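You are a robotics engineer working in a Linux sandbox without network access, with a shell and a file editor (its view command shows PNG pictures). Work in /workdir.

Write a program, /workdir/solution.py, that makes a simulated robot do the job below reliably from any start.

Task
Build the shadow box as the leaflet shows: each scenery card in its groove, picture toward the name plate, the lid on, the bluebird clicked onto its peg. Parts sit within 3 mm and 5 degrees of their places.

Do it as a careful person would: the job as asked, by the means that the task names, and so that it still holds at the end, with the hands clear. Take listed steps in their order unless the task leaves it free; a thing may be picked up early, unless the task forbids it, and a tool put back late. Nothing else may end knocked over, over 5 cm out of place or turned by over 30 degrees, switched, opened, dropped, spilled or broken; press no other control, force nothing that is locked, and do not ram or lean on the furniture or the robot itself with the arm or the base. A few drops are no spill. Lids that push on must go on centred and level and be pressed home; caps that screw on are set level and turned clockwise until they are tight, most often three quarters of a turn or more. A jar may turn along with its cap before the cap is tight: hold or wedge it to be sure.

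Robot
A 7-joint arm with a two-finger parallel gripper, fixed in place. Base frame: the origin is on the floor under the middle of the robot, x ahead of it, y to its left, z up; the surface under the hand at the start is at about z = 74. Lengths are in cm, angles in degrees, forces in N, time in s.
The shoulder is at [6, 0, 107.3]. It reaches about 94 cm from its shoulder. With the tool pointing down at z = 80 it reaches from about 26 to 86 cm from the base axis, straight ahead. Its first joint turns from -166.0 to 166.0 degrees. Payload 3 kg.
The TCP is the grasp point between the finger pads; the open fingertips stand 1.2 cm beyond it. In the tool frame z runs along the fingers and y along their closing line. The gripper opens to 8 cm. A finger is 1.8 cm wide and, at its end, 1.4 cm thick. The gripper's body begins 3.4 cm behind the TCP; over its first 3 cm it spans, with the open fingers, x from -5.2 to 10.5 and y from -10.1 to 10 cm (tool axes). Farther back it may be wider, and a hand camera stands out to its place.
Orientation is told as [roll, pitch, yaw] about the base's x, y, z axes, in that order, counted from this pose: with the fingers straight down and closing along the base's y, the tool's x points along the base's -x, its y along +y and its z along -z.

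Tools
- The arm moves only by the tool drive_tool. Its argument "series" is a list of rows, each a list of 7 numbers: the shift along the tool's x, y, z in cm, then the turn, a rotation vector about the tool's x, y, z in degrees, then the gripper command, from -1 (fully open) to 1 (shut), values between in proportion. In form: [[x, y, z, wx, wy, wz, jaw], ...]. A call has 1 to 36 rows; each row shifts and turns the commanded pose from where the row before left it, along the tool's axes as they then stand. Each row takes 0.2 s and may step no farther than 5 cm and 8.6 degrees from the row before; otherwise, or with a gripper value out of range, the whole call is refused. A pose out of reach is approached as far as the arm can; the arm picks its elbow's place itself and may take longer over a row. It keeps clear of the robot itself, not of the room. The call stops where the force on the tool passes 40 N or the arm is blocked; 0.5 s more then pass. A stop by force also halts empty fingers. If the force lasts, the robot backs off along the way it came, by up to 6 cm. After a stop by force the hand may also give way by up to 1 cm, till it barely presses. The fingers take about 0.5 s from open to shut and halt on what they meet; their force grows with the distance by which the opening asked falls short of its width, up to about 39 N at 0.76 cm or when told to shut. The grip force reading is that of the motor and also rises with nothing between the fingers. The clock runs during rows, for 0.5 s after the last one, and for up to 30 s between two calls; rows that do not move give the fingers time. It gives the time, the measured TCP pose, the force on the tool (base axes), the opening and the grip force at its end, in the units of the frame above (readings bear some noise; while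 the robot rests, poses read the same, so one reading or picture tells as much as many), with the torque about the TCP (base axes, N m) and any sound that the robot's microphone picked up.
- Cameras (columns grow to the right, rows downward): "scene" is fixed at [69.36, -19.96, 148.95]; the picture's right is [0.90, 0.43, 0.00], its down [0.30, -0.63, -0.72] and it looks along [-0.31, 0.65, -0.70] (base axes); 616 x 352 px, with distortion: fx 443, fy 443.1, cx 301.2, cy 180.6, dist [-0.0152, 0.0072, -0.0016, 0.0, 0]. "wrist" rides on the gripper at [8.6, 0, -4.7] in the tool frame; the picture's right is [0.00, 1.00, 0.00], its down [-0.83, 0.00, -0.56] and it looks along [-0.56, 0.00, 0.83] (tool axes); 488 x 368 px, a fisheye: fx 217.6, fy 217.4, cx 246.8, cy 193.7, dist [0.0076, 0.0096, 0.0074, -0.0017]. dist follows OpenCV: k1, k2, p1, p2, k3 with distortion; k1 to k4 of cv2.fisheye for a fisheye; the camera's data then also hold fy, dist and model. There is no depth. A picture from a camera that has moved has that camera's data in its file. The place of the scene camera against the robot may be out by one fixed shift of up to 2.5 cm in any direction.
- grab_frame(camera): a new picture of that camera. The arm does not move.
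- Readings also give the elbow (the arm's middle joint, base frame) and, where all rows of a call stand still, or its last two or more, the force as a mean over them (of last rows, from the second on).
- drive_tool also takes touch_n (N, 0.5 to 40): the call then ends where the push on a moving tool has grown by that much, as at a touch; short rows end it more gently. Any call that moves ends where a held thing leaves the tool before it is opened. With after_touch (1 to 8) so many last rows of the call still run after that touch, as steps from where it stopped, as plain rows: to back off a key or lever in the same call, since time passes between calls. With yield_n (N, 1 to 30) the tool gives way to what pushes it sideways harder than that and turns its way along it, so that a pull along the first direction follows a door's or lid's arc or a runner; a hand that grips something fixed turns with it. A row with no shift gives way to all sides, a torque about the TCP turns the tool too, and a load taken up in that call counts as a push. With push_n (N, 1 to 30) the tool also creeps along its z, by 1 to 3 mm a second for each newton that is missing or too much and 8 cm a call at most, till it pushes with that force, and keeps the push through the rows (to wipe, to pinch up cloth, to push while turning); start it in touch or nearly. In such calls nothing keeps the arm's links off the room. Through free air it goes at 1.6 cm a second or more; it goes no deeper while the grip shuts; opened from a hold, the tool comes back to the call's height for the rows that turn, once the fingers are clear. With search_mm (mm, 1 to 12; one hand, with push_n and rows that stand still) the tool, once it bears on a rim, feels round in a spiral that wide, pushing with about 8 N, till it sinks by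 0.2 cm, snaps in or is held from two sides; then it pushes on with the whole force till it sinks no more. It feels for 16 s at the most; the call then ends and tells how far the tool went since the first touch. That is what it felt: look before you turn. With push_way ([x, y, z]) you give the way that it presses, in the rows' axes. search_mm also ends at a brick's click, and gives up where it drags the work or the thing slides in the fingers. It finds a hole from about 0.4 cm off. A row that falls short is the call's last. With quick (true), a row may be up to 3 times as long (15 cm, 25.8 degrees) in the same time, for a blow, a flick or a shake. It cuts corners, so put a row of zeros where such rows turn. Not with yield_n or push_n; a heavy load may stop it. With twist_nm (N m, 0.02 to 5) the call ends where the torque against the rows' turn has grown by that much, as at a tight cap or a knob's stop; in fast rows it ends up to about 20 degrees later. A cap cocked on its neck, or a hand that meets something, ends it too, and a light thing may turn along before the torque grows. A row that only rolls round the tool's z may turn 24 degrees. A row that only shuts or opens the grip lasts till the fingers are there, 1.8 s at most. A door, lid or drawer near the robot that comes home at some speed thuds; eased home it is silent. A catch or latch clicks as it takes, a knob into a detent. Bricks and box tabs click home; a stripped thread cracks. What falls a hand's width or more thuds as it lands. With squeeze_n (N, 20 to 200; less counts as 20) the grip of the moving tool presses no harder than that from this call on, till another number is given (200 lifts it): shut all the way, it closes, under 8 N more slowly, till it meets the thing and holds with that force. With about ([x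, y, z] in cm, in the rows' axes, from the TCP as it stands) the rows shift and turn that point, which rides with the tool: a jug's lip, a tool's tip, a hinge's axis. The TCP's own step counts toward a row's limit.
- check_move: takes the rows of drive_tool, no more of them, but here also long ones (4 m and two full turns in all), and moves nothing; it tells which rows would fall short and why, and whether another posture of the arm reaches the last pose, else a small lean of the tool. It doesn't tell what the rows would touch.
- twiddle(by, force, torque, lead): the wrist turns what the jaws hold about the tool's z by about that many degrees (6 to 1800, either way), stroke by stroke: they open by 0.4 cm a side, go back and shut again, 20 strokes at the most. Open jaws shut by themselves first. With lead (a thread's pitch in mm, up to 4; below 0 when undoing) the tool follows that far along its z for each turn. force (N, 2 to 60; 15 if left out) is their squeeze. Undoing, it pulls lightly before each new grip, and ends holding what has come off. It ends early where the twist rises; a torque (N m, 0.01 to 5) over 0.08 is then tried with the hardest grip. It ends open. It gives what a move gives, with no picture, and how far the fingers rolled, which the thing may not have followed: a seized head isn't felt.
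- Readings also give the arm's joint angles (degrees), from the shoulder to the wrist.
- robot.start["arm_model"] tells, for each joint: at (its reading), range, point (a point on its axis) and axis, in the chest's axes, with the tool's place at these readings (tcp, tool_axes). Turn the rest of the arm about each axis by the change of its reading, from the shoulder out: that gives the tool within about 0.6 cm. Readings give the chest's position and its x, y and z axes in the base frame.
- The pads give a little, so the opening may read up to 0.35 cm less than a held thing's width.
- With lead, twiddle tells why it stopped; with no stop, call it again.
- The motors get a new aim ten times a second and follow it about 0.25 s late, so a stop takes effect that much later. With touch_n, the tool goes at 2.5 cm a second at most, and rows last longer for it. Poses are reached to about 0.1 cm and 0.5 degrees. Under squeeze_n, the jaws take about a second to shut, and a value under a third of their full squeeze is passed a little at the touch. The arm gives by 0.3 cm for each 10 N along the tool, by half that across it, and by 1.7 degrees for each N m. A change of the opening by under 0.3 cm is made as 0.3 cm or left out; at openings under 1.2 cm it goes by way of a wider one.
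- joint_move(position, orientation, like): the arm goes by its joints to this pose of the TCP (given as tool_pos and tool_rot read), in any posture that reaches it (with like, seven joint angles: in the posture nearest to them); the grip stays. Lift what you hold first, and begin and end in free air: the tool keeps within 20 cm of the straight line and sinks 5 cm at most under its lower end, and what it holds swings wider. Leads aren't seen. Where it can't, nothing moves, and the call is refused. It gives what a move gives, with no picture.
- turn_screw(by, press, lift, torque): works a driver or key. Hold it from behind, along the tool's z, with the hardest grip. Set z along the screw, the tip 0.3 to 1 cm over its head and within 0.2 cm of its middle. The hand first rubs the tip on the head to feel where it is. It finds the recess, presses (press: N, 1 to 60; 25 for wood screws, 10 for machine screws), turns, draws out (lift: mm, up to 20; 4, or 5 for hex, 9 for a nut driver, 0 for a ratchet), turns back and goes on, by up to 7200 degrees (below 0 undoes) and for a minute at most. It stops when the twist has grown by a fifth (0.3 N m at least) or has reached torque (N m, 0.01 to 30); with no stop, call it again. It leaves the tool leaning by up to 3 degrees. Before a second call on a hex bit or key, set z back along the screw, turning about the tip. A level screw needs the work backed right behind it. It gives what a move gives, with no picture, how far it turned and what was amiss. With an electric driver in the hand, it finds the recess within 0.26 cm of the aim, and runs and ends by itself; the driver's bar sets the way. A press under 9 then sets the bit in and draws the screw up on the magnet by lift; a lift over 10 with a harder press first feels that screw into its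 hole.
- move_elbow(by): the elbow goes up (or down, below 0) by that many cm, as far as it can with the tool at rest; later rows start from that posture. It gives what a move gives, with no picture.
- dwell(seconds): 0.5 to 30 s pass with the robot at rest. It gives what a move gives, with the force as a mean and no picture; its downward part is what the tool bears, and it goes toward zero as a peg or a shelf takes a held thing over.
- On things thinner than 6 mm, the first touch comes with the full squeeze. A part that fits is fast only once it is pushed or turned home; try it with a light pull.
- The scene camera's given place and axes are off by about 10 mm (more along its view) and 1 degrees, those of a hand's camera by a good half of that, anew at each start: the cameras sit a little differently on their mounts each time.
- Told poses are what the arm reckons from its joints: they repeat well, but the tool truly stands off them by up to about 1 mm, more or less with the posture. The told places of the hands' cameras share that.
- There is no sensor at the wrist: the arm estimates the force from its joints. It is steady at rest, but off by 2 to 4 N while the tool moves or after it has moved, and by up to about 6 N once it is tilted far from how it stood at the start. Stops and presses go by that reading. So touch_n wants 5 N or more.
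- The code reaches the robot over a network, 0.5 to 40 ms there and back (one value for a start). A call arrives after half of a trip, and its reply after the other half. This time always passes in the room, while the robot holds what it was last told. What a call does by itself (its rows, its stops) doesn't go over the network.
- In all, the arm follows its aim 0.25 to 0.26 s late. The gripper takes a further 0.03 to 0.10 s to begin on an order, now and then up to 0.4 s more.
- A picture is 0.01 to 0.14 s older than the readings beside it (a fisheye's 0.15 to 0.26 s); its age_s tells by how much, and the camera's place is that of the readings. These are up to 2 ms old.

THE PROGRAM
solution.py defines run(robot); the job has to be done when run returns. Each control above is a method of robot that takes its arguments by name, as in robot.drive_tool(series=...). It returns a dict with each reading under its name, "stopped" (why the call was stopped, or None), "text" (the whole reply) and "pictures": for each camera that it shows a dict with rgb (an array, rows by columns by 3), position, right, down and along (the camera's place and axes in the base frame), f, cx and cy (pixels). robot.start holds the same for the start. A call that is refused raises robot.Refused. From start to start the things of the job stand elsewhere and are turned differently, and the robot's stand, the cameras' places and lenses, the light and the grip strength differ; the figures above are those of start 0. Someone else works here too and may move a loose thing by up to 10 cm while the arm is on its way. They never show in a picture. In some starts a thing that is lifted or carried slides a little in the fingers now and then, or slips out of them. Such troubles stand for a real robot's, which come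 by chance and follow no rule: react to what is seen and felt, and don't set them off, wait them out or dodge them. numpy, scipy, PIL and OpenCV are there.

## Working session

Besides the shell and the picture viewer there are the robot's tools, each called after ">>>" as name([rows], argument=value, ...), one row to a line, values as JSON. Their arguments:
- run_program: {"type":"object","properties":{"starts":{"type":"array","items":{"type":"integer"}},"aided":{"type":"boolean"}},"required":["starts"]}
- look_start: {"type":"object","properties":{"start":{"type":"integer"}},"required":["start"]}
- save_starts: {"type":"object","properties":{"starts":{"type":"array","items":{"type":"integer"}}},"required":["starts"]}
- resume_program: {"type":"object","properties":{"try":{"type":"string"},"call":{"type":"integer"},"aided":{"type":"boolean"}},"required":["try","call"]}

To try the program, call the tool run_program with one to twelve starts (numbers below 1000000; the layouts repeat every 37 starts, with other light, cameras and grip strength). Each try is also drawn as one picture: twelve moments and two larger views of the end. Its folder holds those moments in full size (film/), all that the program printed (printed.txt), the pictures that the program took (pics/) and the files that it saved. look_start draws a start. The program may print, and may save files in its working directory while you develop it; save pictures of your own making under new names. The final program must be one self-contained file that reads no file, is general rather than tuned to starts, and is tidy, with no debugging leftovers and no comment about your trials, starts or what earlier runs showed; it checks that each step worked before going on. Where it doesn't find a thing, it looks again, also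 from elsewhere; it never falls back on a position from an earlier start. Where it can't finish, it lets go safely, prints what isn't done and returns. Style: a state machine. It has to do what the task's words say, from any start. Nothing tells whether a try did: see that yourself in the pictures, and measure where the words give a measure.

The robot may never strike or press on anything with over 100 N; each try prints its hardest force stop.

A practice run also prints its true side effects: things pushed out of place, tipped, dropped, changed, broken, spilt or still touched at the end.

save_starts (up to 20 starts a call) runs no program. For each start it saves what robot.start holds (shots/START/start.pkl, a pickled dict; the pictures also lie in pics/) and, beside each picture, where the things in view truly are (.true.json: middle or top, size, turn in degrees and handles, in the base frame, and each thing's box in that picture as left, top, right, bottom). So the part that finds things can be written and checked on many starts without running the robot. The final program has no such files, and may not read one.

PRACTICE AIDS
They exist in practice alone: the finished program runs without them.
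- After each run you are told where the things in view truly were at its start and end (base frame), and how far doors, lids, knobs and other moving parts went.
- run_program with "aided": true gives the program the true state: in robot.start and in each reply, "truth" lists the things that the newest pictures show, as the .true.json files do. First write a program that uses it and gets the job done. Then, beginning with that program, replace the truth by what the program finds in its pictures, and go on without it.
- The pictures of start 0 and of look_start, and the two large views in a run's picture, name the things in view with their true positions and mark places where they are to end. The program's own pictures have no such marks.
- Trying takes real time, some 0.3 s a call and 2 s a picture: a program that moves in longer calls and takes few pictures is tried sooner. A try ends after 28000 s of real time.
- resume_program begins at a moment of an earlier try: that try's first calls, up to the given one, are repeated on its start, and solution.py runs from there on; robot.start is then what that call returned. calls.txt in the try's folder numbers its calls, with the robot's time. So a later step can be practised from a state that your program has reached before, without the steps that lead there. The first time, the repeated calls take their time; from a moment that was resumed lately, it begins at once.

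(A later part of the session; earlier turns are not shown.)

```bash
cd /workdir; cat work/build.sh; cat work/tr.sh
```

```text
#!/bin/bash
# build.sh [final]  -> /workdir/solution.py
cd /workdir
if [ "$1" = final ]; then cat src/*.py > solution.py; else cat src/*.py work/dev_tail.py $1 > solution.py; fi
python3 -c "import ast;ast.parse(open('/workdir/solution.py').read())" && wc -l solution.py
#!/bin/bash
# tr.sh RUN FROM_PATTERN LINES : condensed trace
awk -v p="$2" '$0 ~ p {f=1} f' /workdir/runs/$1/trace.txt | grep -v "check_move\|overview<\|views_of<\|s recover \|rise<recover" | awk '/fit whole/{ if ($(NF-2)>best) {best=$(NF-2); line=$0}; next} /fit (FRAME|LID|BOARD)/ && !/track_/ {next} {if (line!="") print line; line=""; best=0; print}' | sed -e 's/fit_loose_card<sight_card<//' -e "s/stopped in row \([0-9]*\): the force on the tool changed.*/TOUCH@\1/" -e "s/'touch_n'/t/" -e "s/'squeeze_n'/sq/" | cut -c1-200 | head -${3:-60}
```

```bash
cd /workdir; grep -n "def " src/80_job.py src/75_grips.py | cut -c1-150; sed -n '/def choose_slide/,/def recover/p' src/80_job.py | head -120
```

```text
src/80_job.py:13:    def __init__(self, robot):
src/80_job.py:24:    def run(self):
src/80_job.py:42:    def part(self):
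src/80_job.py:47:    def next_step(self):
src/80_job.py:61:    def shut_on(self, solids, place, opening, widths, firmly=True):
src/80_job.py:73:    def take(self, solids, place, tool, opening, widths):
src/80_job.py:82:    def let_go(self, opening):
src/80_job.py:89:    def put_back(self):
src/80_job.py:96:    def refit_load(self, shape, view, leeway, least):
src/80_job.py:105:    def clear_for(self, grip, *but):
src/80_job.py:114:    def first_in_reach(self, grips):
src/80_job.py:122:    def survey(self):
src/80_job.py:141:    def fresh_spin(self, step):
src/80_job.py:145:    def recover(self):
src/80_job.py:180:    def give_up(self):
src/80_job.py:185:    def put_down(self):
src/80_job.py:193:    def withdraw(self):
src/80_job.py:200:    def choose_stand_grip(self, card):
src/80_job.py:215:    def pick_card(self):
src/80_job.py:246:    def regrip_card(self):
src/80_job.py:252:        def bother(card):
src/80_job.py:255:        def suits(card, spare):
src/80_job.py:283:    def slot_card(self):
src/80_job.py:289:        def tool_for(height, aside=0.0, slant=0.0):
src/80_job.py:293:        def height():
src/80_job.py:322:    def check_card(self):
src/80_job.py:346:    def find_card(self):
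src/80_job.py:364:    def free_face_grips(self, card):
src/80_job.py:374:    def lift_card(self):
src/80_job.py:399:    def postpone_card(self):
src/80_job.py:410:    def choose_slide(self, card, lying):
src/80_job.py:435:    def slide_card(self):
src/80_job.py:452:    def pinch_card(self):
src/80_job.py:473:    def lay_card(self):
src/80_job.py:478:        def tool_over(perch):
src/80_job.py:505:    def lid_seat(self):
src/80_job.py:510:    def choose_lid_grip(self):
src/80_job.py:527:    def pick_lid(self):
src/80_job.py:540:    def seat_lid(self):
src/80_job.py:543:        def tool_for(height):
src/80_job.py:546:        def height():
src/80_job.py:549:        def refit(view):
src/80_job.py:580:    def bird_seat(self):
src/80_job.py:583:    def find_bird(self):
src/80_job.py:589:    def free_pinches(self, grips):
src/80_job.py:599:    def pinch_bird(self):
src/80_job.py:614:    def set_down_bird(self):
src/80_job.py:627:        def bother(spot):
src/80_job.py:632:        def suits(spot):
src/80_job.py:651:    def pick_bird(self):
src/80_job.py:671:    def peg_bird(self):
src/80_job.py:674:        def tool_for(height):
src/80_job.py:677:        def correct(view):
src/80_job.py:681:        def on_peg():
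src/80_job.py:698:    def press_bird(self):
src/80_job.py:712:    def check_bird(self):
src/80_job.py:726:def run(robot):
src/75_grips.py:22:def plain_grip(spin):
src/75_grips.py:27:def spin_of(held):
src/75_grips.py:31:def centred(held):
src/75_grips.py:37:def is_plain(held):
src/75_grips.py:42:def by_faces(held):
src/75_grips.py:46:def lowest(solids, place):
src/75_grips.py:50:def beyond_mat(points, board):
src/75_grips.py:55:def ground_under(points, board):
src/75_grips.py:60:def card_edge(angle):
src/75_grips.py:66:def next_regrip(held):
src/75_grips.py:68:    def strain(angle):
src/75_grips.py:79:def face_grips(colour, card):
src/75_grips.py:105:def before_edge(card, grip):
src/75_grips.py:110:def swing_path(card, grip):
src/75_grips.py:118:def laid_flat(card, board):
src/75_grips.py:125:def ways_to_edge(card, table):
src/75_grips.py:132:def tipped_off(card, board, table):
src/75_grips.py:140:def border_pinches(colour, card, board):
src/75_grips.py:165:def perches(frame, card):
src/75_grips.py:172:def resting(bird, held):
src/75_grips.py:178:def standing(held, most):
src/75_grips.py:188:def bird_pinches(bird, board, askew=False):
    def choose_slide(self, card, lying):
        """The tool's poses for sliding the card to a place at the table's edge where it can be taken; or None."""
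        arm, bench, colour = self.arm, self.bench, self.part
        column = [box((-CARD_WIDTH / 2, CARD_WIDTH / 2), (-3, 3), (0, CARD_HEIGHT))]
        on_stands = lowest([card_solid(colour)], card) > bench.board[2, 3] + STAND_HEIGHT - 0.4
        passed = (colour, "stands") if on_stands else (colour,)
        point = apply(card, CARD_MIDDLE) + CARD_THICKNESS / 2 * UP
        tools = [pose(point, arm.axes_at(point, spin, (0, 0, 0))) @ turn(y=lean) @ shift(z=-1.2 - abs(lean) / 60)
                 for lean in (0, 22, -22) for spin in sorted(range(-180, 91, 15), key=lambda spin: abs(spin + 45))]
        ends = []
        for ways in ways_to_edge(lying, bench.table):
            shifts, end = [np.eye(4), *arm.lines(np.eye(4), ways, 1.5)], ways[-1] @ lying
            rooms = np.minimum([bench.room(column, T @ lying, *passed) for T in shifts], 0.5)
            if (norm(ways[-1][:3, 3]) < 0.6 or abs(apply(inverse(bench.board) @ end, CARD_MIDDLE)[0]) > 37
                    or rooms[-1] < 0.5 or np.any(rooms < np.maximum.accumulate(rooms) - 0.2)
                    or any(np.allclose(end, other) for other in ends)):
                continue
            tool = next((tool for tool in tools if arm.reaches(*(T @ tool for T in shifts))
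                         and all(bench.hand_room(0, T @ tool, colour, "stands") > 0.5 for T in shifts)), None)
            if tool is not None and bench.can_go(tool, ways[-1] @ tool):
                if self.first_in_reach(self.free_face_grips(tipped_off(end, bench.board, bench.table))):
                    return [tool, *(way @ tool for way in ways)]
                ends.append(end)
        return None

    def slide_card(self):
        """Slides the lying card under the fingertips till it juts out over the table's edge."""
        arm, bench, colour = self.arm, self.bench, self.part
        card = bench.fallen[colour]
        lying = laid_flat(card, bench.board)
        path = self.choose_slide(card, lying) if abs(card[2, 1]) > 0.9 else None
        if path is None:
            return self.postpone_card
        arm.jaw = 1.0
        bench.go(shift(z=2.5) @ path[0])
        if not arm.feel(shift(z=-1) @ path[0], force=6, step=0.25):
            raise Setback("the card is not where it was")
        arm.wipe(*(T @ inverse(path[0]) @ arm.tool for T in path[1:]))
        bench.fallen[colour] = tipped_off(path[-1] @ inverse(path[0]) @ lying, bench.board, bench.table)
        arm.rise(2)
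        return self.recover

    def pinch_card(self):
        """Lifts the lying card by one of its borders."""
        arm, bench, colour = self.arm, self.bench, self.part
        card = bench.fallen[colour]
        free = (grip for grip in border_pinches(colour, card, bench.board)
                if gap(PALM + WRIST, grip.tool, [card_solid(colour)], card) > 0.3 and self.clear_for(grip, colour))
        grip = self.first_in_reach(free)
        if grip is None:
            return self.postpone_card
        arm.jaw = 1 - grip.opening / 4
        self.tried.append(grip.tool[:3, 3])
        bench.go(grip.tool @ shift(z=-4))
        arm.move(grip.tool @ shift(z=-1.8), step=1)
        arm.feel(arm.slid(grip.tool @ shift(z=-1)), arm.slid(shift(z=-0.4) @ grip.tool), force=6, step=0.15)
        if arm.tool[2, 3] > grip.tool[2, 3] + 0.4:
            raise Setback("the fingers met something")
        self.shut_on(pierced_card(colour), card, grip.opening, (CARD_STILE - 0.35, grip.width + 0.3), firmly=False)
        del bench.fallen[colour]
        arm.rise(4)
        return self.lay_card

    def lay_card(self):
        """Lays the pinched card on top of the frame, where the fingers can get at its faces."""
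        arm, bench, colour = self.arm, self.bench, self.part
        opening, choices = self.source[1], []

        def tool_over(perch):
            tool = perch @ inverse(bench.held)
            return next((shift(z=z) @ tool for z in np.arange(0.2, 1.5, 0.1)
                         if bench.hand_room(opening, shift(z=z) @ tool) > 0.1), None)

        for index, perch in enumerate(perches(bench.frame, arm.tool @ bench.held)):
            tool = tool_over(perch)
            grip = tool is not None and arm.reaches(tool, shift(z=6) @ tool) and next(self.free_face_grips(perch), None)
            if grip:
                choices.append((grip.cost + tool[2, 3] + abs(arm.roll(tool)) / 200, index, tool, perch))
        for _, _, tool, perch in sorted(choices):
            if bench.can_go(tool) and self.first_in_reach(self.free_face_grips(perch)):
                break
        else:
            raise Setback("there is no way to lay the card on the frame")
        frame = bench.frame
        bench.track_frame(bench.look_from(shift(z=5) @ tool))
        tool, perch = (bench.frame @ inverse(frame) @ T for T in (tool, perch))
        arm.move(shift(z=1.5) @ tool, step=1)
        arm.feel(arm.slid(tool), step=0.25)
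        self.let_go(opening)
        bench.fallen[colour] = perch
        arm.move(arm.tool @ shift(z=-3), step=0.7)
        return self.find_card

    # ---- the lid

    def lid_seat(self):
        """Of the two ways round that the held lid can go on, the one that suits the arm."""
        seats = [self.bench.frame @ shift(z=LID_SEAT) @ turn(z=flip) for flip in (0, 180)]
        return min(seats, key=lambda seat: abs(self.arm.roll(seat @ inverse(self.bench.held))))

    def choose_lid_grip(self):
        """A grip on the lid's block, across or along it, and the width that goes with it."""
        arm, bench = self.arm, self.bench
        choices = []
        for spin, lean in product((90, 270, 0, 180), (0, 14, -14, 26, -26)):
            grip = shift(z=abs(lean) / 70) @ LID_GRIP @ turn(z=spin) @ FLIP @ turn(y=lean)
            width, tool = 2.2 if spin % 180 else 4.8, bench.lid @ grip
            seats = [bench.frame @ shift(z=LID_SEAT + 8) @ turn(z=flip) @ grip for flip in (0, 180)]
            if arm.reaches(tool, shift(z=14.5) @ tool) and any(map(arm.reaches, seats)):
                room = min(bench.hand_room(width + 2.4, shift(z=z) @ tool, "lid") for z in (0, 5))
                if room > 0.5:
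                    merit = min(room, 2.5) - abs(arm.roll(tool)) / 200 - width / 5 - abs(lean) / 10
                    choices.append((merit, grip, width))
        if not choices:
            raise Setback("the lid is out of reach")
        return max(choices, key=lambda choice: choice[0])[1:]

    def pick_lid(self):
        arm, bench = self.arm, self.bench
        bench.untwist()
```

```bash
cd /workdir; work/tr.sh 051_start7 "== .1. slide_card" 70
```

```text
== [1] slide_card blue @240
#243 406s slide_card 12r  p[29.12, 62.99, 80.5] r[0.2, 0.0, 115.0] F[-0.3, 1.6, 0.3] w0.0 q7 -59.2  
#244 409s feel<slide_card 15r {t: 6} p[29.08, 63.14, 78.0] r[-0.2, 0.1, 114.7] F[1.1, 0.1, 0.4] w0.0 q7 -58.8 TOUCH@13
#245 410s feel<slide_card 5r {t: 6} p[29.07, 63.1, 77.99] r[-0.2, 0.1, 114.7] F[1.2, 1.2, 1.0] w0.0 q7 -58.8 TOUCH@3
#246 418s wipe<slide_card 36r {'push_n': 7, 'push_way': [-0.0017453283658983088, 0.0034906460986589448, 0.9999923845803574]} p[20.68, 54.58, 76.17] r[-0.4, -0.1, 114.7] F[6.5, 4.5, 6.1] w0.0 q7 -56.7 
#247 424s wipe<slide_card 27r {'push_n': 7, 'push_way': [-0.0017453283658983088, 0.0034906460986589448, 0.9999923845803574]} p[12.89, 46.69, 75.8] r[-0.3, 0.1, 114.7] F[0.8, 0.8, 0.5] w0.0 q7 -52.2  
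#248 426s rise<slide_card 6r  p[12.96, 46.74, 77.77] r[-0.2, 0.1, 114.7] F[0.8, 0.1, -0.1] w0.0 q7 -50.2  
== [2] recover blue @248
#249 428s grip<recover 5r {sq: 200} p[12.96, 46.74, 77.78] r[-0.2, 0.1, 114.7] F[0.7, 0.0, 0.1] w1.19 q7 -50.2  
  fit BOARD v[0, 1, 2] fitted<track_board<recover at [42.89 41.63 74.86] yaw -44.79 lean 0.04 moved [-0.05 -0.01 -0.02  0.    0.04  0.05] score 0.90 n 1585
== [3] find_card blue @258
  fit whole blue v[6, 7, 8] close_sighting at [30.64 64.65 76.74] yaw -44.75 lean 90.30 moved [ 0.07 -0.25 -0.08  0.1  -0.64  0.12] score 0.96 n 571
== [4] lift_card blue @276
== [5] slide_card blue @276
#279 471s slide_card 11r  p[27.06, 60.97, 80.42] r[0.3, 0.2, 115.8] F[0.4, 1.1, 0.9] w0.0 q7 -52.2  
#280 474s feel<slide_card 14r {t: 6} p[27.16, 61.17, 77.97] r[0.3, 0.2, 115.8] F[-0.7, -1.5, 4.3] w0.0 q7 -52.3 TOUCH@13
#281 475s feel<slide_card 4r {t: 6} p[27.07, 61.12, 77.96] r[-0.4, 0.0, 115.8] F[-1.1, -0.3, 1.1] w0.0 q7 -52.0 TOUCH@3
#282 483s wipe<slide_card 36r {'push_n': 7, 'push_way': [-4.336808689942018e-19, 0.0069812602979615525, 0.999975630705395]} p[18.79, 52.68, 76.17] r[-0.4, -0.3, 116.2] F[6.4, 5.3, 6.0] w0.0 q7 -48.0  
#283 487s wipe<slide_card 20r {'push_n': 7, 'push_way': [-4.336808689942018e-19, 0.0069812602979615525, 0.999975630705395]} p[13.24, 47.08, 76.15] r[-0.6, -0.4, 116.1] F[5.2, 4.1, 5.7] w0.0 q7 -43.2  
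#284 489s rise<slide_card 6r  p[13.05, 46.87, 77.81] r[-0.5, 0.1, 116.1] F[0.6, 1.0, -1.4] w0.0 q7 -41.8  
== [6] recover blue @284
#285 491s grip<recover 5r {sq: 200} p[13.05, 46.87, 77.81] r[-0.5, 0.1, 116.1] F[0.5, 1.1, -1.4] w1.19 q7 -41.8  
  fit BOARD v[9, 10, 11] fitted<track_board<recover at [42.89 41.63 74.87] yaw -44.68 lean 0.07 moved [-0.   -0.    0.    0.02  0.07  0.1 ] score 0.88 n 1573
== [7] find_card blue @294
  fit whole blue v[12, 13, 14] close_sighting at [30.62 64.58 76.75] yaw -44.73 lean 90.46 moved [ 0.04 -0.12 -0.11 -0.14  0.38  1.06] score 0.92 n 658
== [8] lift_card blue @312
== [9] slide_card blue @312
#315 534s slide_card 11r  p[27.1, 61.09, 80.44] r[-0.1, 0.3, 116.2] F[0.0, -0.2, 0.6] w0.0 q7 -45.5  
#316 537s feel<slide_card 15r {t: 6} p[27.05, 61.14, 77.97] r[0.1, -0.1, 115.7] F[0.0, -1.7, 4.5] w0.0 q7 -45.3 TOUCH@13
#317 538s feel<slide_card 5r {t: 6} p[27.06, 61.14, 77.97] r[0.1, -0.1, 115.7] F[0.2, -0.3, 1.7] w0.0 q7 -45.3 TOUCH@3
#318 546s wipe<slide_card 36r {'push_n': 7, 'push_way': [0.0017453283658983086, -0.0017453257076118658, 0.9999969538288951]} p[18.75, 52.71, 76.15] r[-0.1, -0.3, 115.7] F[5.6, 4.9, 5.8] w0.0 q7 -39.0 
#319 550s wipe<slide_card 20r {'push_n': 7, 'push_way': [0.0017453283658983086, -0.0017453257076118658, 0.9999969538288951]} p[13.23, 47.22, 76.14] r[-0.5, -0.4, 115.6] F[7.1, 5.7, 7.0] w0.0 q7 -33.1 
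#320 552s rise<slide_card 6r  p[13.0, 46.97, 77.73] r[0.1, -0.1, 115.7] F[0.6, 0.2, -1.7] w0.0 q7 -33.4  
== [10] recover blue @320
#321 554s grip<recover 5r {sq: 200} p[13.0, 46.97, 77.73] r[0.1, -0.1, 115.7] F[0.6, 0.1, -1.7] w1.19 q7 -33.4  
  fit BOARD v[18, 19, 20] fitted<track_board<recover at [42.87 41.62 74.87] yaw -44.74 lean 0.04 moved [-0.   -0.03  0.01  0.01  0.04 -0.06] score 0.90 n 1585
== [11] find_card blue @330
  fit whole blue v[24, 25, 26] close_sighting at [30.59 64.61 76.71] yaw -44.65 lean 90.41 moved [ 0.16  0.14  0.02  0.32 -0.87  2.99] score 0.97 n 571
== [12] lift_card blue @348
== [13] slide_card blue @348
#351 597s slide_card 11r  p[27.04, 61.04, 80.52] r[-0.2, 0.2, 116.1] F[-0.3, 2.1, 0.3] w0.0 q7 -34.4  
#352 600s feel<slide_card 15r {t: 6} p[27.09, 61.07, 77.94] r[-0.2, 0.2, 116.1] F[-0.8, -0.2, 0.9] w0.0 q7 -33.8 TOUCH@12
#353 601s feel<slide_card 4r {t: 6} p[27.06, 61.1, 77.94] r[0.3, 0.0, 116.1] F[0.5, -0.1, 0.9] w0.0 q7 -34.3 TOUCH@3
#354 609s wipe<slide_card 36r {'push_n': 7, 'push_way': [-0.0, -0.00523596383141958, 0.999986292247427]} p[18.48, 52.52, 77.24] r[0.1, -0.1, 115.6] F[1.2, 0.7, -1.0] w0.0 q7 -24.9  
#355 614s wipe<slide_card 20r {'push_n': 7, 'push_way': [-0.0, -0.00523596383141958, 0.999986292247427]} p[13.19, 47.15, 76.12] r[-0.3, -0.3, 115.5] F[5.7, 5.5, 5.8] w0.0 q7 -16.9  
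#356 615s rise<slide_card 6r  p[12.89, 46.92, 77.76] r[0.1, -0.5, 115.5] F[0.0, 0.4, -1.3] w0.0 q7 -18.5  
== [14] recover blue @356
#357 617s grip<recover 5r {sq: 200} p[12.89, 46.92, 77.76] r[0.1, -0.5, 115.5] F[-0.1, 0.3, -1.4] w1.19 q7 -18.4  
  fit BOARD v[27, 28, 29] fitted<track_board<recover at [42.84 41.61 74.87] yaw -44.71 lean 0.04 moved [-0.01 -0.03  0.    0.02  0.03  0.03] score 0.91 n 1588
== [15] find_card blue @366
  fit whole blue v[33, 34, 35] close_sighting at [25.2  59.9  76.73] yaw -41.82 lean 90.56 moved [-0.15 -0.15  0.04  1.6   0.97 -0.52] score 0.96 n 571
== [16] lift_card blue @384
== [17] slide_card blue @384
#387 660s slide_card 11r  p[21.8, 56.12, 80.5] r[0.1, 0.2, 119.3] F[-0.4, 1.2, 0.9] w0.0 q7 -21.9  
#388 663s feel<slide_card 15r {t: 6} p[21.93, 56.18, 77.95] r[0.1, 0.2, 119.3] F[0.7, 0.0, 1.6] w0.0 q7 -20.6 TOUCH@14
#389 664s feel<slide_card 4r {t: 6} p[21.93, 56.18, 77.95] r[0.1, 0.2, 119.3] F[0.3, -0.3, 1.4] w0.0 q7 -20.6 TOUCH@2
#390 672s wipe<slide_card 36r {'push_n': 7, 'push_way': [-0.0034906514152237317, -0.0017453177327606357, 0.9999923845803571]} p[13.2, 47.46, 76.91] r[-0.1, 0.0, 119.2] F[0.8, 1.0, 0.2] w0.0 q7 -7.4  
#391 672s wipe<slide_card 1r {'push_n': 7, 'push_way': [-0.0034906514152237317, -0.0017453177327606357, 0.9999923845803571]} p[13.0, 47.25, 76.77] r[-0.2, 0.0, 119.2] F[1.6, 1.3, 4.1] w0.0 q7 -6.7  
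#392 674s rise<slide_card 6r  p[12.94, 47.2, 78.7] r[-0.1, 0.0, 119.2] F[-0.6, 0.7, -0.5] w0.0 q7 -9.4  
== [18] recover blue @392
#393 676s grip<recover 5r {sq: 200} p[12.94, 47.2, 78.7] r[-0.1, 0.0, 119.2] F[-0.6, 0.6, -0.6] w1.19 q7 -9.4  
  fit BOARD v[36, 37, 38] fitted<track_board<recover at [42.89 41.6  74.93] yaw -44.81 lean 0.03 moved [ 0.04  0.03  0.06 -0.02  0.03 -0.1 ] score 0.83 n 1579
== [19] find_card blue @402
  fit whole blue v[39, 40, 41] close_sighting at [16.96 52.67 77.12] yaw -37.39 lean 107.44 moved [ 0.11  0.14  0.22  3.55 -1.79  0.87] score 0.95 n 571
== [20] lift_card blue @411
#413 709s lift_card 15r  p[17.98, 54.37, 81.17] r[27.4, 2.1, 142.5] F[1.2, 0.1, -0.1] w2.67 q7 -54.5  
#414 711s lift_card 5r  p[17.44, 53.41, 78.91] r[27.8, 2.4, 142.5] F[0.1, 1.9, -0.5] w2.67 q7 -53.9  
#415 713s feel<lift_card 8r {t: 6} p[17.12, 52.88, 77.66] r[27.5, 2.2, 142.8] F[1.1, 1.5, 0.3] w2.67 q7 -53.8  
#416 714s feel<lift_card 5r {t: 6} p[16.56, 52.15, 77.45] r[27.5, 2.2, 142.8] F[1.6, 0.9, -1.2] w2.67 q7 -53.4  
#417 717s grip<lift_card 7r {sq: 20} p[16.55, 52.15, 77.49] r[27.7, 2.6, 142.8] F[1.1, 0.2, 0.8] w0.96 q7 -53.2  
```

```bash
cd /workdir; sed -n 1,200p src/80_job.py
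```

```text
# ---------------------------------------------------------------- the job

PARTS = (*CARDS, "lid", "bird")


class Job:
    """A state machine: each state is a method that returns the next one. A setback leads to recover."""

    TRIES, STEPS = 8, 100  # for each part

    def __init__(self, robot):
        self.robot = robot
        self.arm = Arm(robot)
        self.bench = Bench(robot, self.arm)
        self.surveyed = False
        self.setbacks, self.steps = Counter(), Counter()
        self.postponed = set()  # cards that wait until the other cards are out of the way
        self.source = None  # where the tool took its load, and the opening it came in with
        self.knocked = self.jammed = False  # since the load was taken: any setback, and one at its seat
        self.tried = []  # where the fingers have gone for a loose thing

    def run(self):
        state = self.survey
        while state:
            task = self.part if self.surveyed else "survey"
            self.steps[task] += 1
            if self.steps[task] == self.STEPS:
                state = self.give_up
            try:
                state = state()
            except (Setback, self.robot.Refused, ValueError) as trouble:
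                print(f"{task}: {trouble}")
                self.setbacks[task] += 1
                fallback = self.recover if self.setbacks[task] < self.TRIES else self.give_up
                state = {self.give_up: self.put_down, self.put_down: None, self.withdraw: None}.get(state, fallback)
        missing = [part for part in PARTS if part not in self.bench.placed]
        print("Not done: " + ", ".join(missing) if missing else "The shadow box is built.")

    @property
    def part(self):
        """The part whose turn it is."""
        left = [part for part in PARTS if part not in self.bench.placed]
        return next(iter([part for part in left if part in CARDS and part not in self.postponed] or left), None)

    def next_step(self):
        bench = self.bench
        if self.part in CARDS and bench.load:
            return self.slot_card if by_faces(bench.held) else self.lay_card
        if self.part in CARDS:
            return self.pick_card if self.part in bench.waiting else self.find_card
        if self.part == "lid":
            return self.seat_lid if bench.load else self.pick_lid
        if self.part == "bird":
            return self.peg_bird if bench.load else self.find_bird
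        return self.withdraw

    # ---- handling

    def shut_on(self, solids, place, opening, widths, firmly=True):
        """Shuts the fingers, gently at first, and checks that they meet the width of the thing."""
        arm, bench = self.arm, self.bench
        arm.grip(0, gently=True)
        if firmly and widths[0] < arm.width < widths[1]:
            arm.grip(0)
        if not widths[0] < arm.width < widths[1]:
            arm.grip(opening)
            raise Setback("the fingers did not get hold")
        bench.load, bench.held = solids, inverse(arm.tool) @ place
        self.source, self.knocked, self.jammed = (arm.tool, opening), False, False

    def take(self, solids, place, tool, opening, widths):
        """Comes down to the tool pose with the fingers at this opening, centres the thing with them, and shuts them."""
        self.arm.jaw = 1 - opening / 4
        self.arm.move(shift(z=3) @ tool, step=1.5)
        if self.arm.feel(self.arm.slid(tool)):
            raise Setback("the fingers met something")
        self.arm.grip(widths[1] + 0.3, gently=True)
        self.shut_on(solids, place, opening, widths)

    def let_go(self, opening):
        self.arm.grip(opening)
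        if self.arm.width < opening - 0.5:
            self.arm.grip(0, gently=True)
            raise Setback("the fingers do not open")
        self.bench.load = []

    def put_back(self):
        """Sets the load down where it was taken."""
        tool, opening = self.source
        self.bench.go(shift(z=4) @ tool)
        self.arm.feel(tool, step=0.3)
        self.let_go(opening)

    def refit_load(self, shape, view, leeway, least):
        """Brings up to date how the load sits in the fingers, in which it may have slid down."""
        view.screens = view.screens[:1]
        starts = [shift(z=-slide) @ self.arm.tool @ self.bench.held for slide in (0, 0.6, 1.2, 1.8, 2.4)]
        seen = best_of(fit(shape, start, [view], leeway, (10, 7, 5, 3, 2, 2)) for start in starts)
        if seen.score > least:
            self.bench.held = inverse(self.arm.tool) @ seen.pose
        return seen.score > least

    def clear_for(self, grip, *but):
        """Whether the hand can come to this grip along its fingers, and from above."""
        bench, back = self.bench, grip.tool @ shift(z=-4)
        return (self.arm.reaches(grip.tool, back, shift(z=12) @ grip.tool)
                and bench.over_ground(PALM + WRIST, grip.tool) > 0.5
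                and all(bench.hand_room(grip.opening, grip.tool @ shift(z=-z), *but) > 0.2 for z in (0, 2))
                and bench.room(finger_solids(0.2), grip.tool, *but) > 0.2
                and all(bench.hand_room(grip.opening, shift(z=z) @ back) > 0.3 for z in (0, 4)))

    def first_in_reach(self, grips):
        """The first of the grips that the arm can get to; those at places that were tried before come last."""
        if self.tried:
            grips = sorted(islice(grips, 40), key=lambda g: sum(norm(g.tool[:3, 3] - p) < 1.5 for p in self.tried))
        return next((grip for grip in islice(grips, 14) if self.bench.can_go(grip.tool)), None)

    # ---- finding things, at the start and after a setback

    def survey(self):
        bench = self.bench
        bench.mount, bench.frame, bench.lid, bench.bird, bench.waiting = np.eye(4), None, None, None, {}
        bench.board = search_board([View(picture) for picture in self.robot.start["pictures"].values()])
        if self.setbacks["survey"] > 1:
            bench.board = search_board(bench.sweep())
        views = bench.overview(self.fresh_spin("survey"))
        bench.find_board(views)
        bench.balance(views)
        bench.search_frame(views)
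        bench.calibrate(views)
        bench.track_board(views)
        bench.find_table(views)
        bench.sort_cards(CARDS, [shift(x, y) for x, y in STANDS])
        self.surveyed = True
        bench.search_lid(views, [0])
        bench.spot_bird(views)
        return self.next_step

    def fresh_spin(self, step):
        """Each new try looks from another side."""
        return (0, -45, -135, 45, -90)[self.setbacks[step] % 5]

    def recover(self):
        """Gets the hand clear, and finds the board, the frame, the lid and the bird anew."""
        arm, bench, self.knocked = self.arm, self.bench, True
        if bench.load and arm.width < SHUT:
            bench.load = []
            if self.part in CARDS:
                card = arm.tool @ bench.held
                below = flat(*apply(card, CARD_MIDDLE)[:2], bench.board[2, 3], yaw_of(card))
                bench.fallen[self.part] = below @ turn(x=90) @ pose(-CARD_MIDDLE)
        with suppress(Setback):
            if not bench.load:
                if arm.jaw == 1:
                    arm.grip(min(arm.width + NARROW, 8))
                arm.move(arm.tool @ shift(z=-2), step=0.7)
            arm.rise(4)
        arm.unroll()
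        if not self.surveyed:
            return self.survey
        bench.untwist()
        bench.go(shift(z=1) @ arm.tool)
        if not bench.load:
            arm.jaw = -1.0
        views = bench.overview(self.fresh_spin(self.part))
        bench.track_board(views)
        if "lid" in bench.placed:
            bench.search_lid(views, [LID_SEAT])
            bench.frame = bench.frame_under_lid()
        else:
            bench.search_frame(views)
            if not (bench.load and self.part == "lid"):
                bench.search_lid(views, [0, LID_SEAT] if self.part == "lid" else [0])
        if self.part and not (bench.load and self.part == "bird"):
            bench.spot_bird(views)
        return self.next_step

    def give_up(self):
        if self.bench.load:
            self.put_back()
        return self.withdraw

    def put_down(self):
        """Lets go of the load right here, on whatever is under it."""
        arm = self.arm
        if arm.width > SHUT:
            arm.feel(shift(z=TABLE_LEVEL + 2 - arm.tool[2, 3]) @ arm.tool)
        self.let_go(min(arm.width + 2, 8))
        return self.withdraw

    def withdraw(self):
        self.arm.rise(6)
        self.bench.go(shift(z=1) @ self.arm.tool)
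        return None

    # ---- the cards

    def choose_stand_grip(self, card):
```

```bash
cd /workdir; sed -n 344,410p src/80_job.py; sed -n 578,727p src/80_job.py; sed -n 170,212p src/75_grips.py
```

```text
    # ---- a card that has got loose

    def find_card(self):
        arm, bench, colour = self.arm, self.bench, self.part
        arm.jaw = -1.0
        bench.search_card(colour, self.fresh_spin(colour))
        card, groove = bench.fallen[colour], bench.groove(colour)
        miss = difference(groove, turned_like(card, groove))
        if norm(miss[:3]) < 0.4 and norm(miss[3:]) < 4:
            above = [shift(z=8) @ groove @ plain_grip(spin) for spin in (0, 180)]
            bench.go(min(above, key=lambda T: abs(arm.roll(T))))
            return self.check_card
        for x, y in STANDS:
            along, across, up = difference(bench.board @ shift(x, y), card)[:3]
            if abs(along) < 4.5 and abs(across) < 0.5 and up < 0.8 and lean_of(card) < 5:
                del bench.fallen[colour]
                bench.waiting[colour] = turned_like(shift(x + along, y), inverse(bench.board) @ card)
                return self.pick_card
        return self.lift_card

    def free_face_grips(self, card):
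        """The grips by the faces that have room, and that lead on to the groove."""
        arm, bench, colour = self.arm, self.bench, self.part
        return (grip for grip in face_grips(colour, card)
                if arm.reaches(bench.groove(colour) @ plain_grip(spin_of(grip.held)))
                and gap(PALM + WRIST, np.eye(4), [card_solid(colour)], grip.held) > 0.3
                and bench.over_ground(finger_solids(grip.opening), grip.tool) > 0.1
                and all(self.clear_for(grip._replace(tool=T), colour) for T in (grip.tool, before_edge(card, grip)))
                and all(bench.hand_room(0.2, T, colour) > 0.2 for T in swing_path(card, grip)))

    def lift_card(self):
        """Takes the loose card by its faces, if there is room for that."""
        arm, bench, colour = self.arm, self.bench, self.part
        card = bench.fallen[colour]
        grip = self.first_in_reach(self.free_face_grips(card))
        if grip is None:
            return self.slide_card if colour == "blue" else self.pinch_card
        arm.jaw = 1 - grip.opening / 4
        self.tried.append(grip.tool[:3, 3])
        before = before_edge(card, grip)
        bench.go(before @ shift(z=-4))
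        arm.move(before @ shift(z=-1.5), step=1)
        if arm.feel(before, force=6, step=0.2) or arm.feel(grip.tool, force=6, step=0.2):
            raise Setback("the fingers met something")
        arm.grip(0, gently=True)
        if not SHUT < arm.width < 1.4 * grip.width + 0.3:
            arm.grip(grip.opening)
            raise Setback("the fingers did not get hold")
        arm.move(*swing_path(card, grip), step=0.5)
        self.shut_on([card_solid(colour)], arm.tool @ grip.held, grip.opening, CARD_FACES)
        self.source = grip.tool, grip.opening
        del bench.fallen[colour]
        arm.rise(3)
        return self.slot_card

    def postpone_card(self):
        """Makes room by letting the cards in the stands go first; those that this one leans on stay longest."""
        bench, colour = self.bench, self.part
        body, cards, waiting = [card_solid(colour)], bench.cards(), set(bench.waiting)
        if not waiting:
            raise Setback("there is no way to take the card")
        props = sorted((name for name in waiting if gap(body, cards[colour], body, cards[name]) < 0.5),
                       key=lambda name: norm(apply(cards[name], CARD_MIDDLE) - apply(cards[colour], CARD_TOP[:3, 3])))
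        self.postponed = self.postponed - waiting | {colour, *props[:len(waiting) - 1]}
        return self.next_step

    def choose_slide(self, card, lying):
    # ---- the bird

    def bird_seat(self):
        return flat(*apply(self.bench.lid, (0, 0, LID_BLOCK)), yaw_of(self.bench.frame_under_lid()))

    def find_bird(self):
        self.arm.jaw = -1.0
        self.bench.untwist()
        self.bench.search_bird()
        return self.pick_bird if lean_of(self.bench.bird) < 20 else self.pinch_bird

    def free_pinches(self, grips):
        """Of these grips on the bird, the ones that have room; the best first."""
        arm, choices = self.arm, []
        for grip in grips:
            if arm.reaches(grip.tool, shift(z=15) @ grip.tool):
                room = min(self.bench.hand_room(grip.opening, shift(z=z) @ grip.tool, "bird") for z in (0, 5, 10))
                strain = abs(arm.roll(grip.tool)) / 150 + max(arm.stretch(grip.tool) - 64, 0) / 4
                choices += [grip._replace(cost=grip.cost - min(room, 3) / 2 + strain)] * bool(room > 0.7)
        return sorted(choices, key=lambda grip: grip.cost)

    def pinch_bird(self):
        arm, bench = self.arm, self.bench
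        grip = (self.first_in_reach(self.free_pinches(bird_pinches(bench.bird, bench.board)))
                or self.first_in_reach(self.free_pinches(bird_pinches(bench.bird, bench.board, askew=True))))
        if grip is None:
            raise Setback("the bird is out of reach")
        view = bench.look_from(shift(z=5) @ grip.tool)
        seen = fit(BIRD, bench.bird, [view], (0.3, 0.3, 0.1, 3, 3, 3), (6, 4, 3, 2, 2), bench.obstacles("bird"))
        if seen.score < 0.5:
            raise Setback("the bird is not where it was")
        self.take(BIRD.solids, bench.bird, grip.tool, grip.opening, grip.width)
        bench.bird = None
        arm.rise(4)
        return self.set_down_bird

    def set_down_bird(self):
        """Stands the bird on a free part of the mat, or, where this grip cannot, lays it there."""
        arm, bench = self.arm, self.bench
        self.refit_load(BIRD, bench.look(), (0.3, 0.3, 0.3, 8, 8, 8), 0.5)
        rest = standing(bench.held, 22)
        next_grips = [Grip(0, BIRD_GRIP @ turn(z=spin) @ FLIP, None, 4, None) for spin in (0, 180)]
        if rest is None:
            bird = arm.tool @ bench.held
            rest = resting(turn(z=-yaw_of(bird)) @ pose(axes=bird[:3, :3]), bench.held)
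            lying = shift(z=1.2) @ turn(x=np.copysign(BIRD_LYING, rest[2, 1]))
            next_grips = [g for g in bird_pinches(lying, np.eye(4)) if standing(g.held, 14) is not None]
        grip = rest @ inverse(bench.held)

        def bother(spot):
            crosswise = abs(np.cross(spot[:3, 0], unit(spot[:3, 3] - arm.shoulder))[2])
            return (5 * crosswise + abs(arm.roll(spot @ grip)) / 150 + abs(arm.stretch(spot @ grip) - 55) / 10
                    - min(norm(spot[:2, 3] - bench.frame[:2, 3]), 30) / 4)

        def suits(spot):
            return (arm.reaches(spot @ grip) and bench.room(BIRD_BULK, spot) > 5
                    and bench.hand_room(7.5, spot @ grip) > 1.5
                    and self.free_pinches(g._replace(tool=spot @ g.tool) for g in next_grips)
                    and bench.can_go(spot @ grip))

        spots = sorted((spot @ turn(z=yaw) for spot in bench.mat_spots(8) for yaw in range(0, 360, 15)), key=bother)
        spot = next(filter(suits, spots), None)
        if spot is None:
            raise Setback("there is no room to set the bird down")
        bench.go(shift(z=3) @ spot @ grip)
        arm.feel(arm.slid(spot @ grip), step=0.3)
        if arm.tool[2, 3] - (spot @ grip)[2, 3] > 1.6:
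            raise Setback("something is in the way on the mat")
        self.let_go(7.5)
        bench.expect_bird(arm.tool @ bench.held)
        arm.rise(5)
        return self.find_bird

    def pick_bird(self):
        """Takes the standing bird from above by its flat sides."""
        arm, bench = self.arm, self.bench
        bird = upright(bench.bird)
        grips = [BIRD_GRIP @ turn(z=spin) @ FLIP for spin in (0, 180)]
        grip = min(grips, key=lambda g: max(100, *(abs(arm.roll(T @ g)) for T in (bird, bench.frame))))
        if bench.hand_room(4, bird @ grip, "bird", "lid") < 0.5:
            raise Setback("there is no room to take the bird")
        view = bench.look_from(shift(z=5) @ bird @ grip)
        seen = fit(BIRD, bird, [view], (0.5, 0.5, 0.05, 0.1, 0.1, 5), (6, 4, 3, 2, 2))
        if seen.score < 0.5:
            raise Setback("the bird is not where it was")
        bird = upright(seen.pose)
        self.take(BIRD.solids, bird, bird @ grip, 4, (1.0, 1.7))
        bench.held, bench.bird = centred(bench.held), None
        if norm(difference(self.bird_seat(), bird)[:3]) < 0.6:
            return self.press_bird
        arm.rise(3)
        return self.peg_bird

    def peg_bird(self):
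        arm, bench = self.arm, self.bench

        def tool_for(height):
            return shift(z=height) @ self.bird_seat() @ inverse(bench.held)

        def correct(view):
            bench.track_lid(view)
            self.refit_load(BIRD, view, (0.02, 0.02, 0.3, 0.3, 0.5, 0.3), 0.45)

        def on_peg():
            return arm.heard("snap", "click") or difference(self.bird_seat(), arm.tool @ bench.held)[2] < 0.65

        if self.jammed or not by_faces(bench.held) or lean_of(bench.held @ FLIP) > 15:
            return self.set_down_bird
        correct(bench.look_from(tool_for(7)))
        arm.move(tool_for(2.6), step=2)
        correct(bench.look())
        arm.sounds.clear()
        arm.feel(*(arm.slid(tool_for(z), bench.held[:3, 3]) for z in (1.6, -0.6)), step=0.2)
        if not on_peg():
            arm.seek(4)
        if not on_peg():
            self.jammed = True
            raise Setback("the socket does not find the peg")
        return self.press_bird

    def press_bird(self):
        arm, bench = self.arm, self.bench
        askew = difference(self.bird_seat(), arm.tool @ bench.held)[5]
        if abs(askew) > 2:
            arm.move(arm.tool @ turn(z=askew))
        for force in (16, 24, 32):
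            if not arm.heard("snap", "click"):
                arm.press(force)
        arm.press(8)
        self.let_go(4)
        bench.expect_bird(self.bird_seat())
        arm.rise(8)
        return self.check_bird

    def check_bird(self):
        arm, bench = self.arm, self.bench
        spin = arm.spin_and_tilt(arm.tool)[0]
        views = [bench.look_from(arm.gaze(apply(bench.bird, (0, 0, 2)), 18, spin, sideways)) for sideways in (20, -20)]
        bench.track_lid(views[-1])
        seen = fit(BIRD, self.bird_seat(), views, (0.3, 0.3, 0.3, 3, 3, 5), (6, 4, 3, 2, 2))
        miss = difference(self.bird_seat(), seen.pose)
        in_place = seen.score > 0.5 and norm(miss[:2]) < 0.3 and abs(miss[2]) < 0.45 and norm(miss[3:]) < 5
        if not (in_place and arm.heard("snap", "click")):
            raise Setback("the bird is not clicked onto its peg")
        bench.placed.append("bird")
        return self.next_step


def run(robot):
    Job(robot).run()


def resting(bird, held):
    """The held bird's pose, raised or lowered until it or a finger is just over level zero."""
    fingers = lowest(finger_solids(7.5), bird @ inverse(held))
    return shift(z=-min(lowest(BIRD.solids, bird) - 0.1, fingers - 0.2)) @ bird


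def standing(held, most):
    """The most upright rest that the hand can give the bird, from which it rocks onto its base; or None."""
    for tilt in sorted(range(-most, most + 1, 2), key=abs):
        bird = resting(turn(x=tilt), held)
        tool = bird @ inverse(held)
        if lowest(PALM + WRIST, tool) > 0.6 and lean_of(tool @ FLIP) < 60:
            return bird
    return None


def bird_pinches(bird, board, askew=False):
    """Ways to take the lying bird: along its own axes, or askew to them.

    A hand that leans toward the head and pinches beak and tail can stand it up; any other can only move it.
    """
    along = unit(bird[:3, 0] * (1, 1, 0))
    head = np.cross(along, UP) * np.sign(np.cross(along, UP) @ bird[:3, 2])
    kinds = [((0, 0, BIRD_TIPS), along, head, 7.5, (4.0, 5.2)), ((-0.3, 0, 1.5), head, along, 6.6, (2.4, 4.1))]
    if askew:
        kinds = [((0, 0, 2.0), rotation(angle * UP) @ head, rotation(angle * UP) @ along, 7.5, (1.5, 5.5))
                 for angle in range(0, 360, 10)]
    for middle, closing, toward, opening, widths in kinds:
        middle = apply(bird, middle)
        for lean, side in product((0, 15, 28, 36, 44) if askew else (-30, -15, 0, 15, 22, 28, 36, 44), (1, -1)):
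            down = -np.cos(np.radians(lean)) * UP - np.sin(np.radians(lean)) * toward
            axes = np.c_[np.cross(side * closing, down), side * closing, down]
            tips = apply(pose(middle, axes), grid((-0.9, 0.9), np.linspace(-1, 1, 9) * (opening / 2 + 1.4), 1.2))
            height = max(ground_under(tips, board) + 0.22 - tips[:, 2].min(), 0.5)
            tool = pose(middle + height * UP, axes)
            overlap = BIRD_THICKNESS / 2 - height + np.abs(axes[2, ::2]) @ (0.9, 1.2)
            if overlap > 0.5 and lowest(PALM + WRIST, tool) > board[2, 3] + 0.6:
                held = inverse(tool) @ bird
                rest = None if askew else standing(held, 18)
                cost = (abs(lean) / 30 if rest is None else lean_of(rest) / 20 - 6) - 2 * min(overlap, 1.1)
                yield Grip(cost + 4 * abs((closing @ along) * (closing @ head)), tool, held, opening, widths)
```

```bash
cd /workdir; work/build.sh
```

```text
2490 solution.py
```

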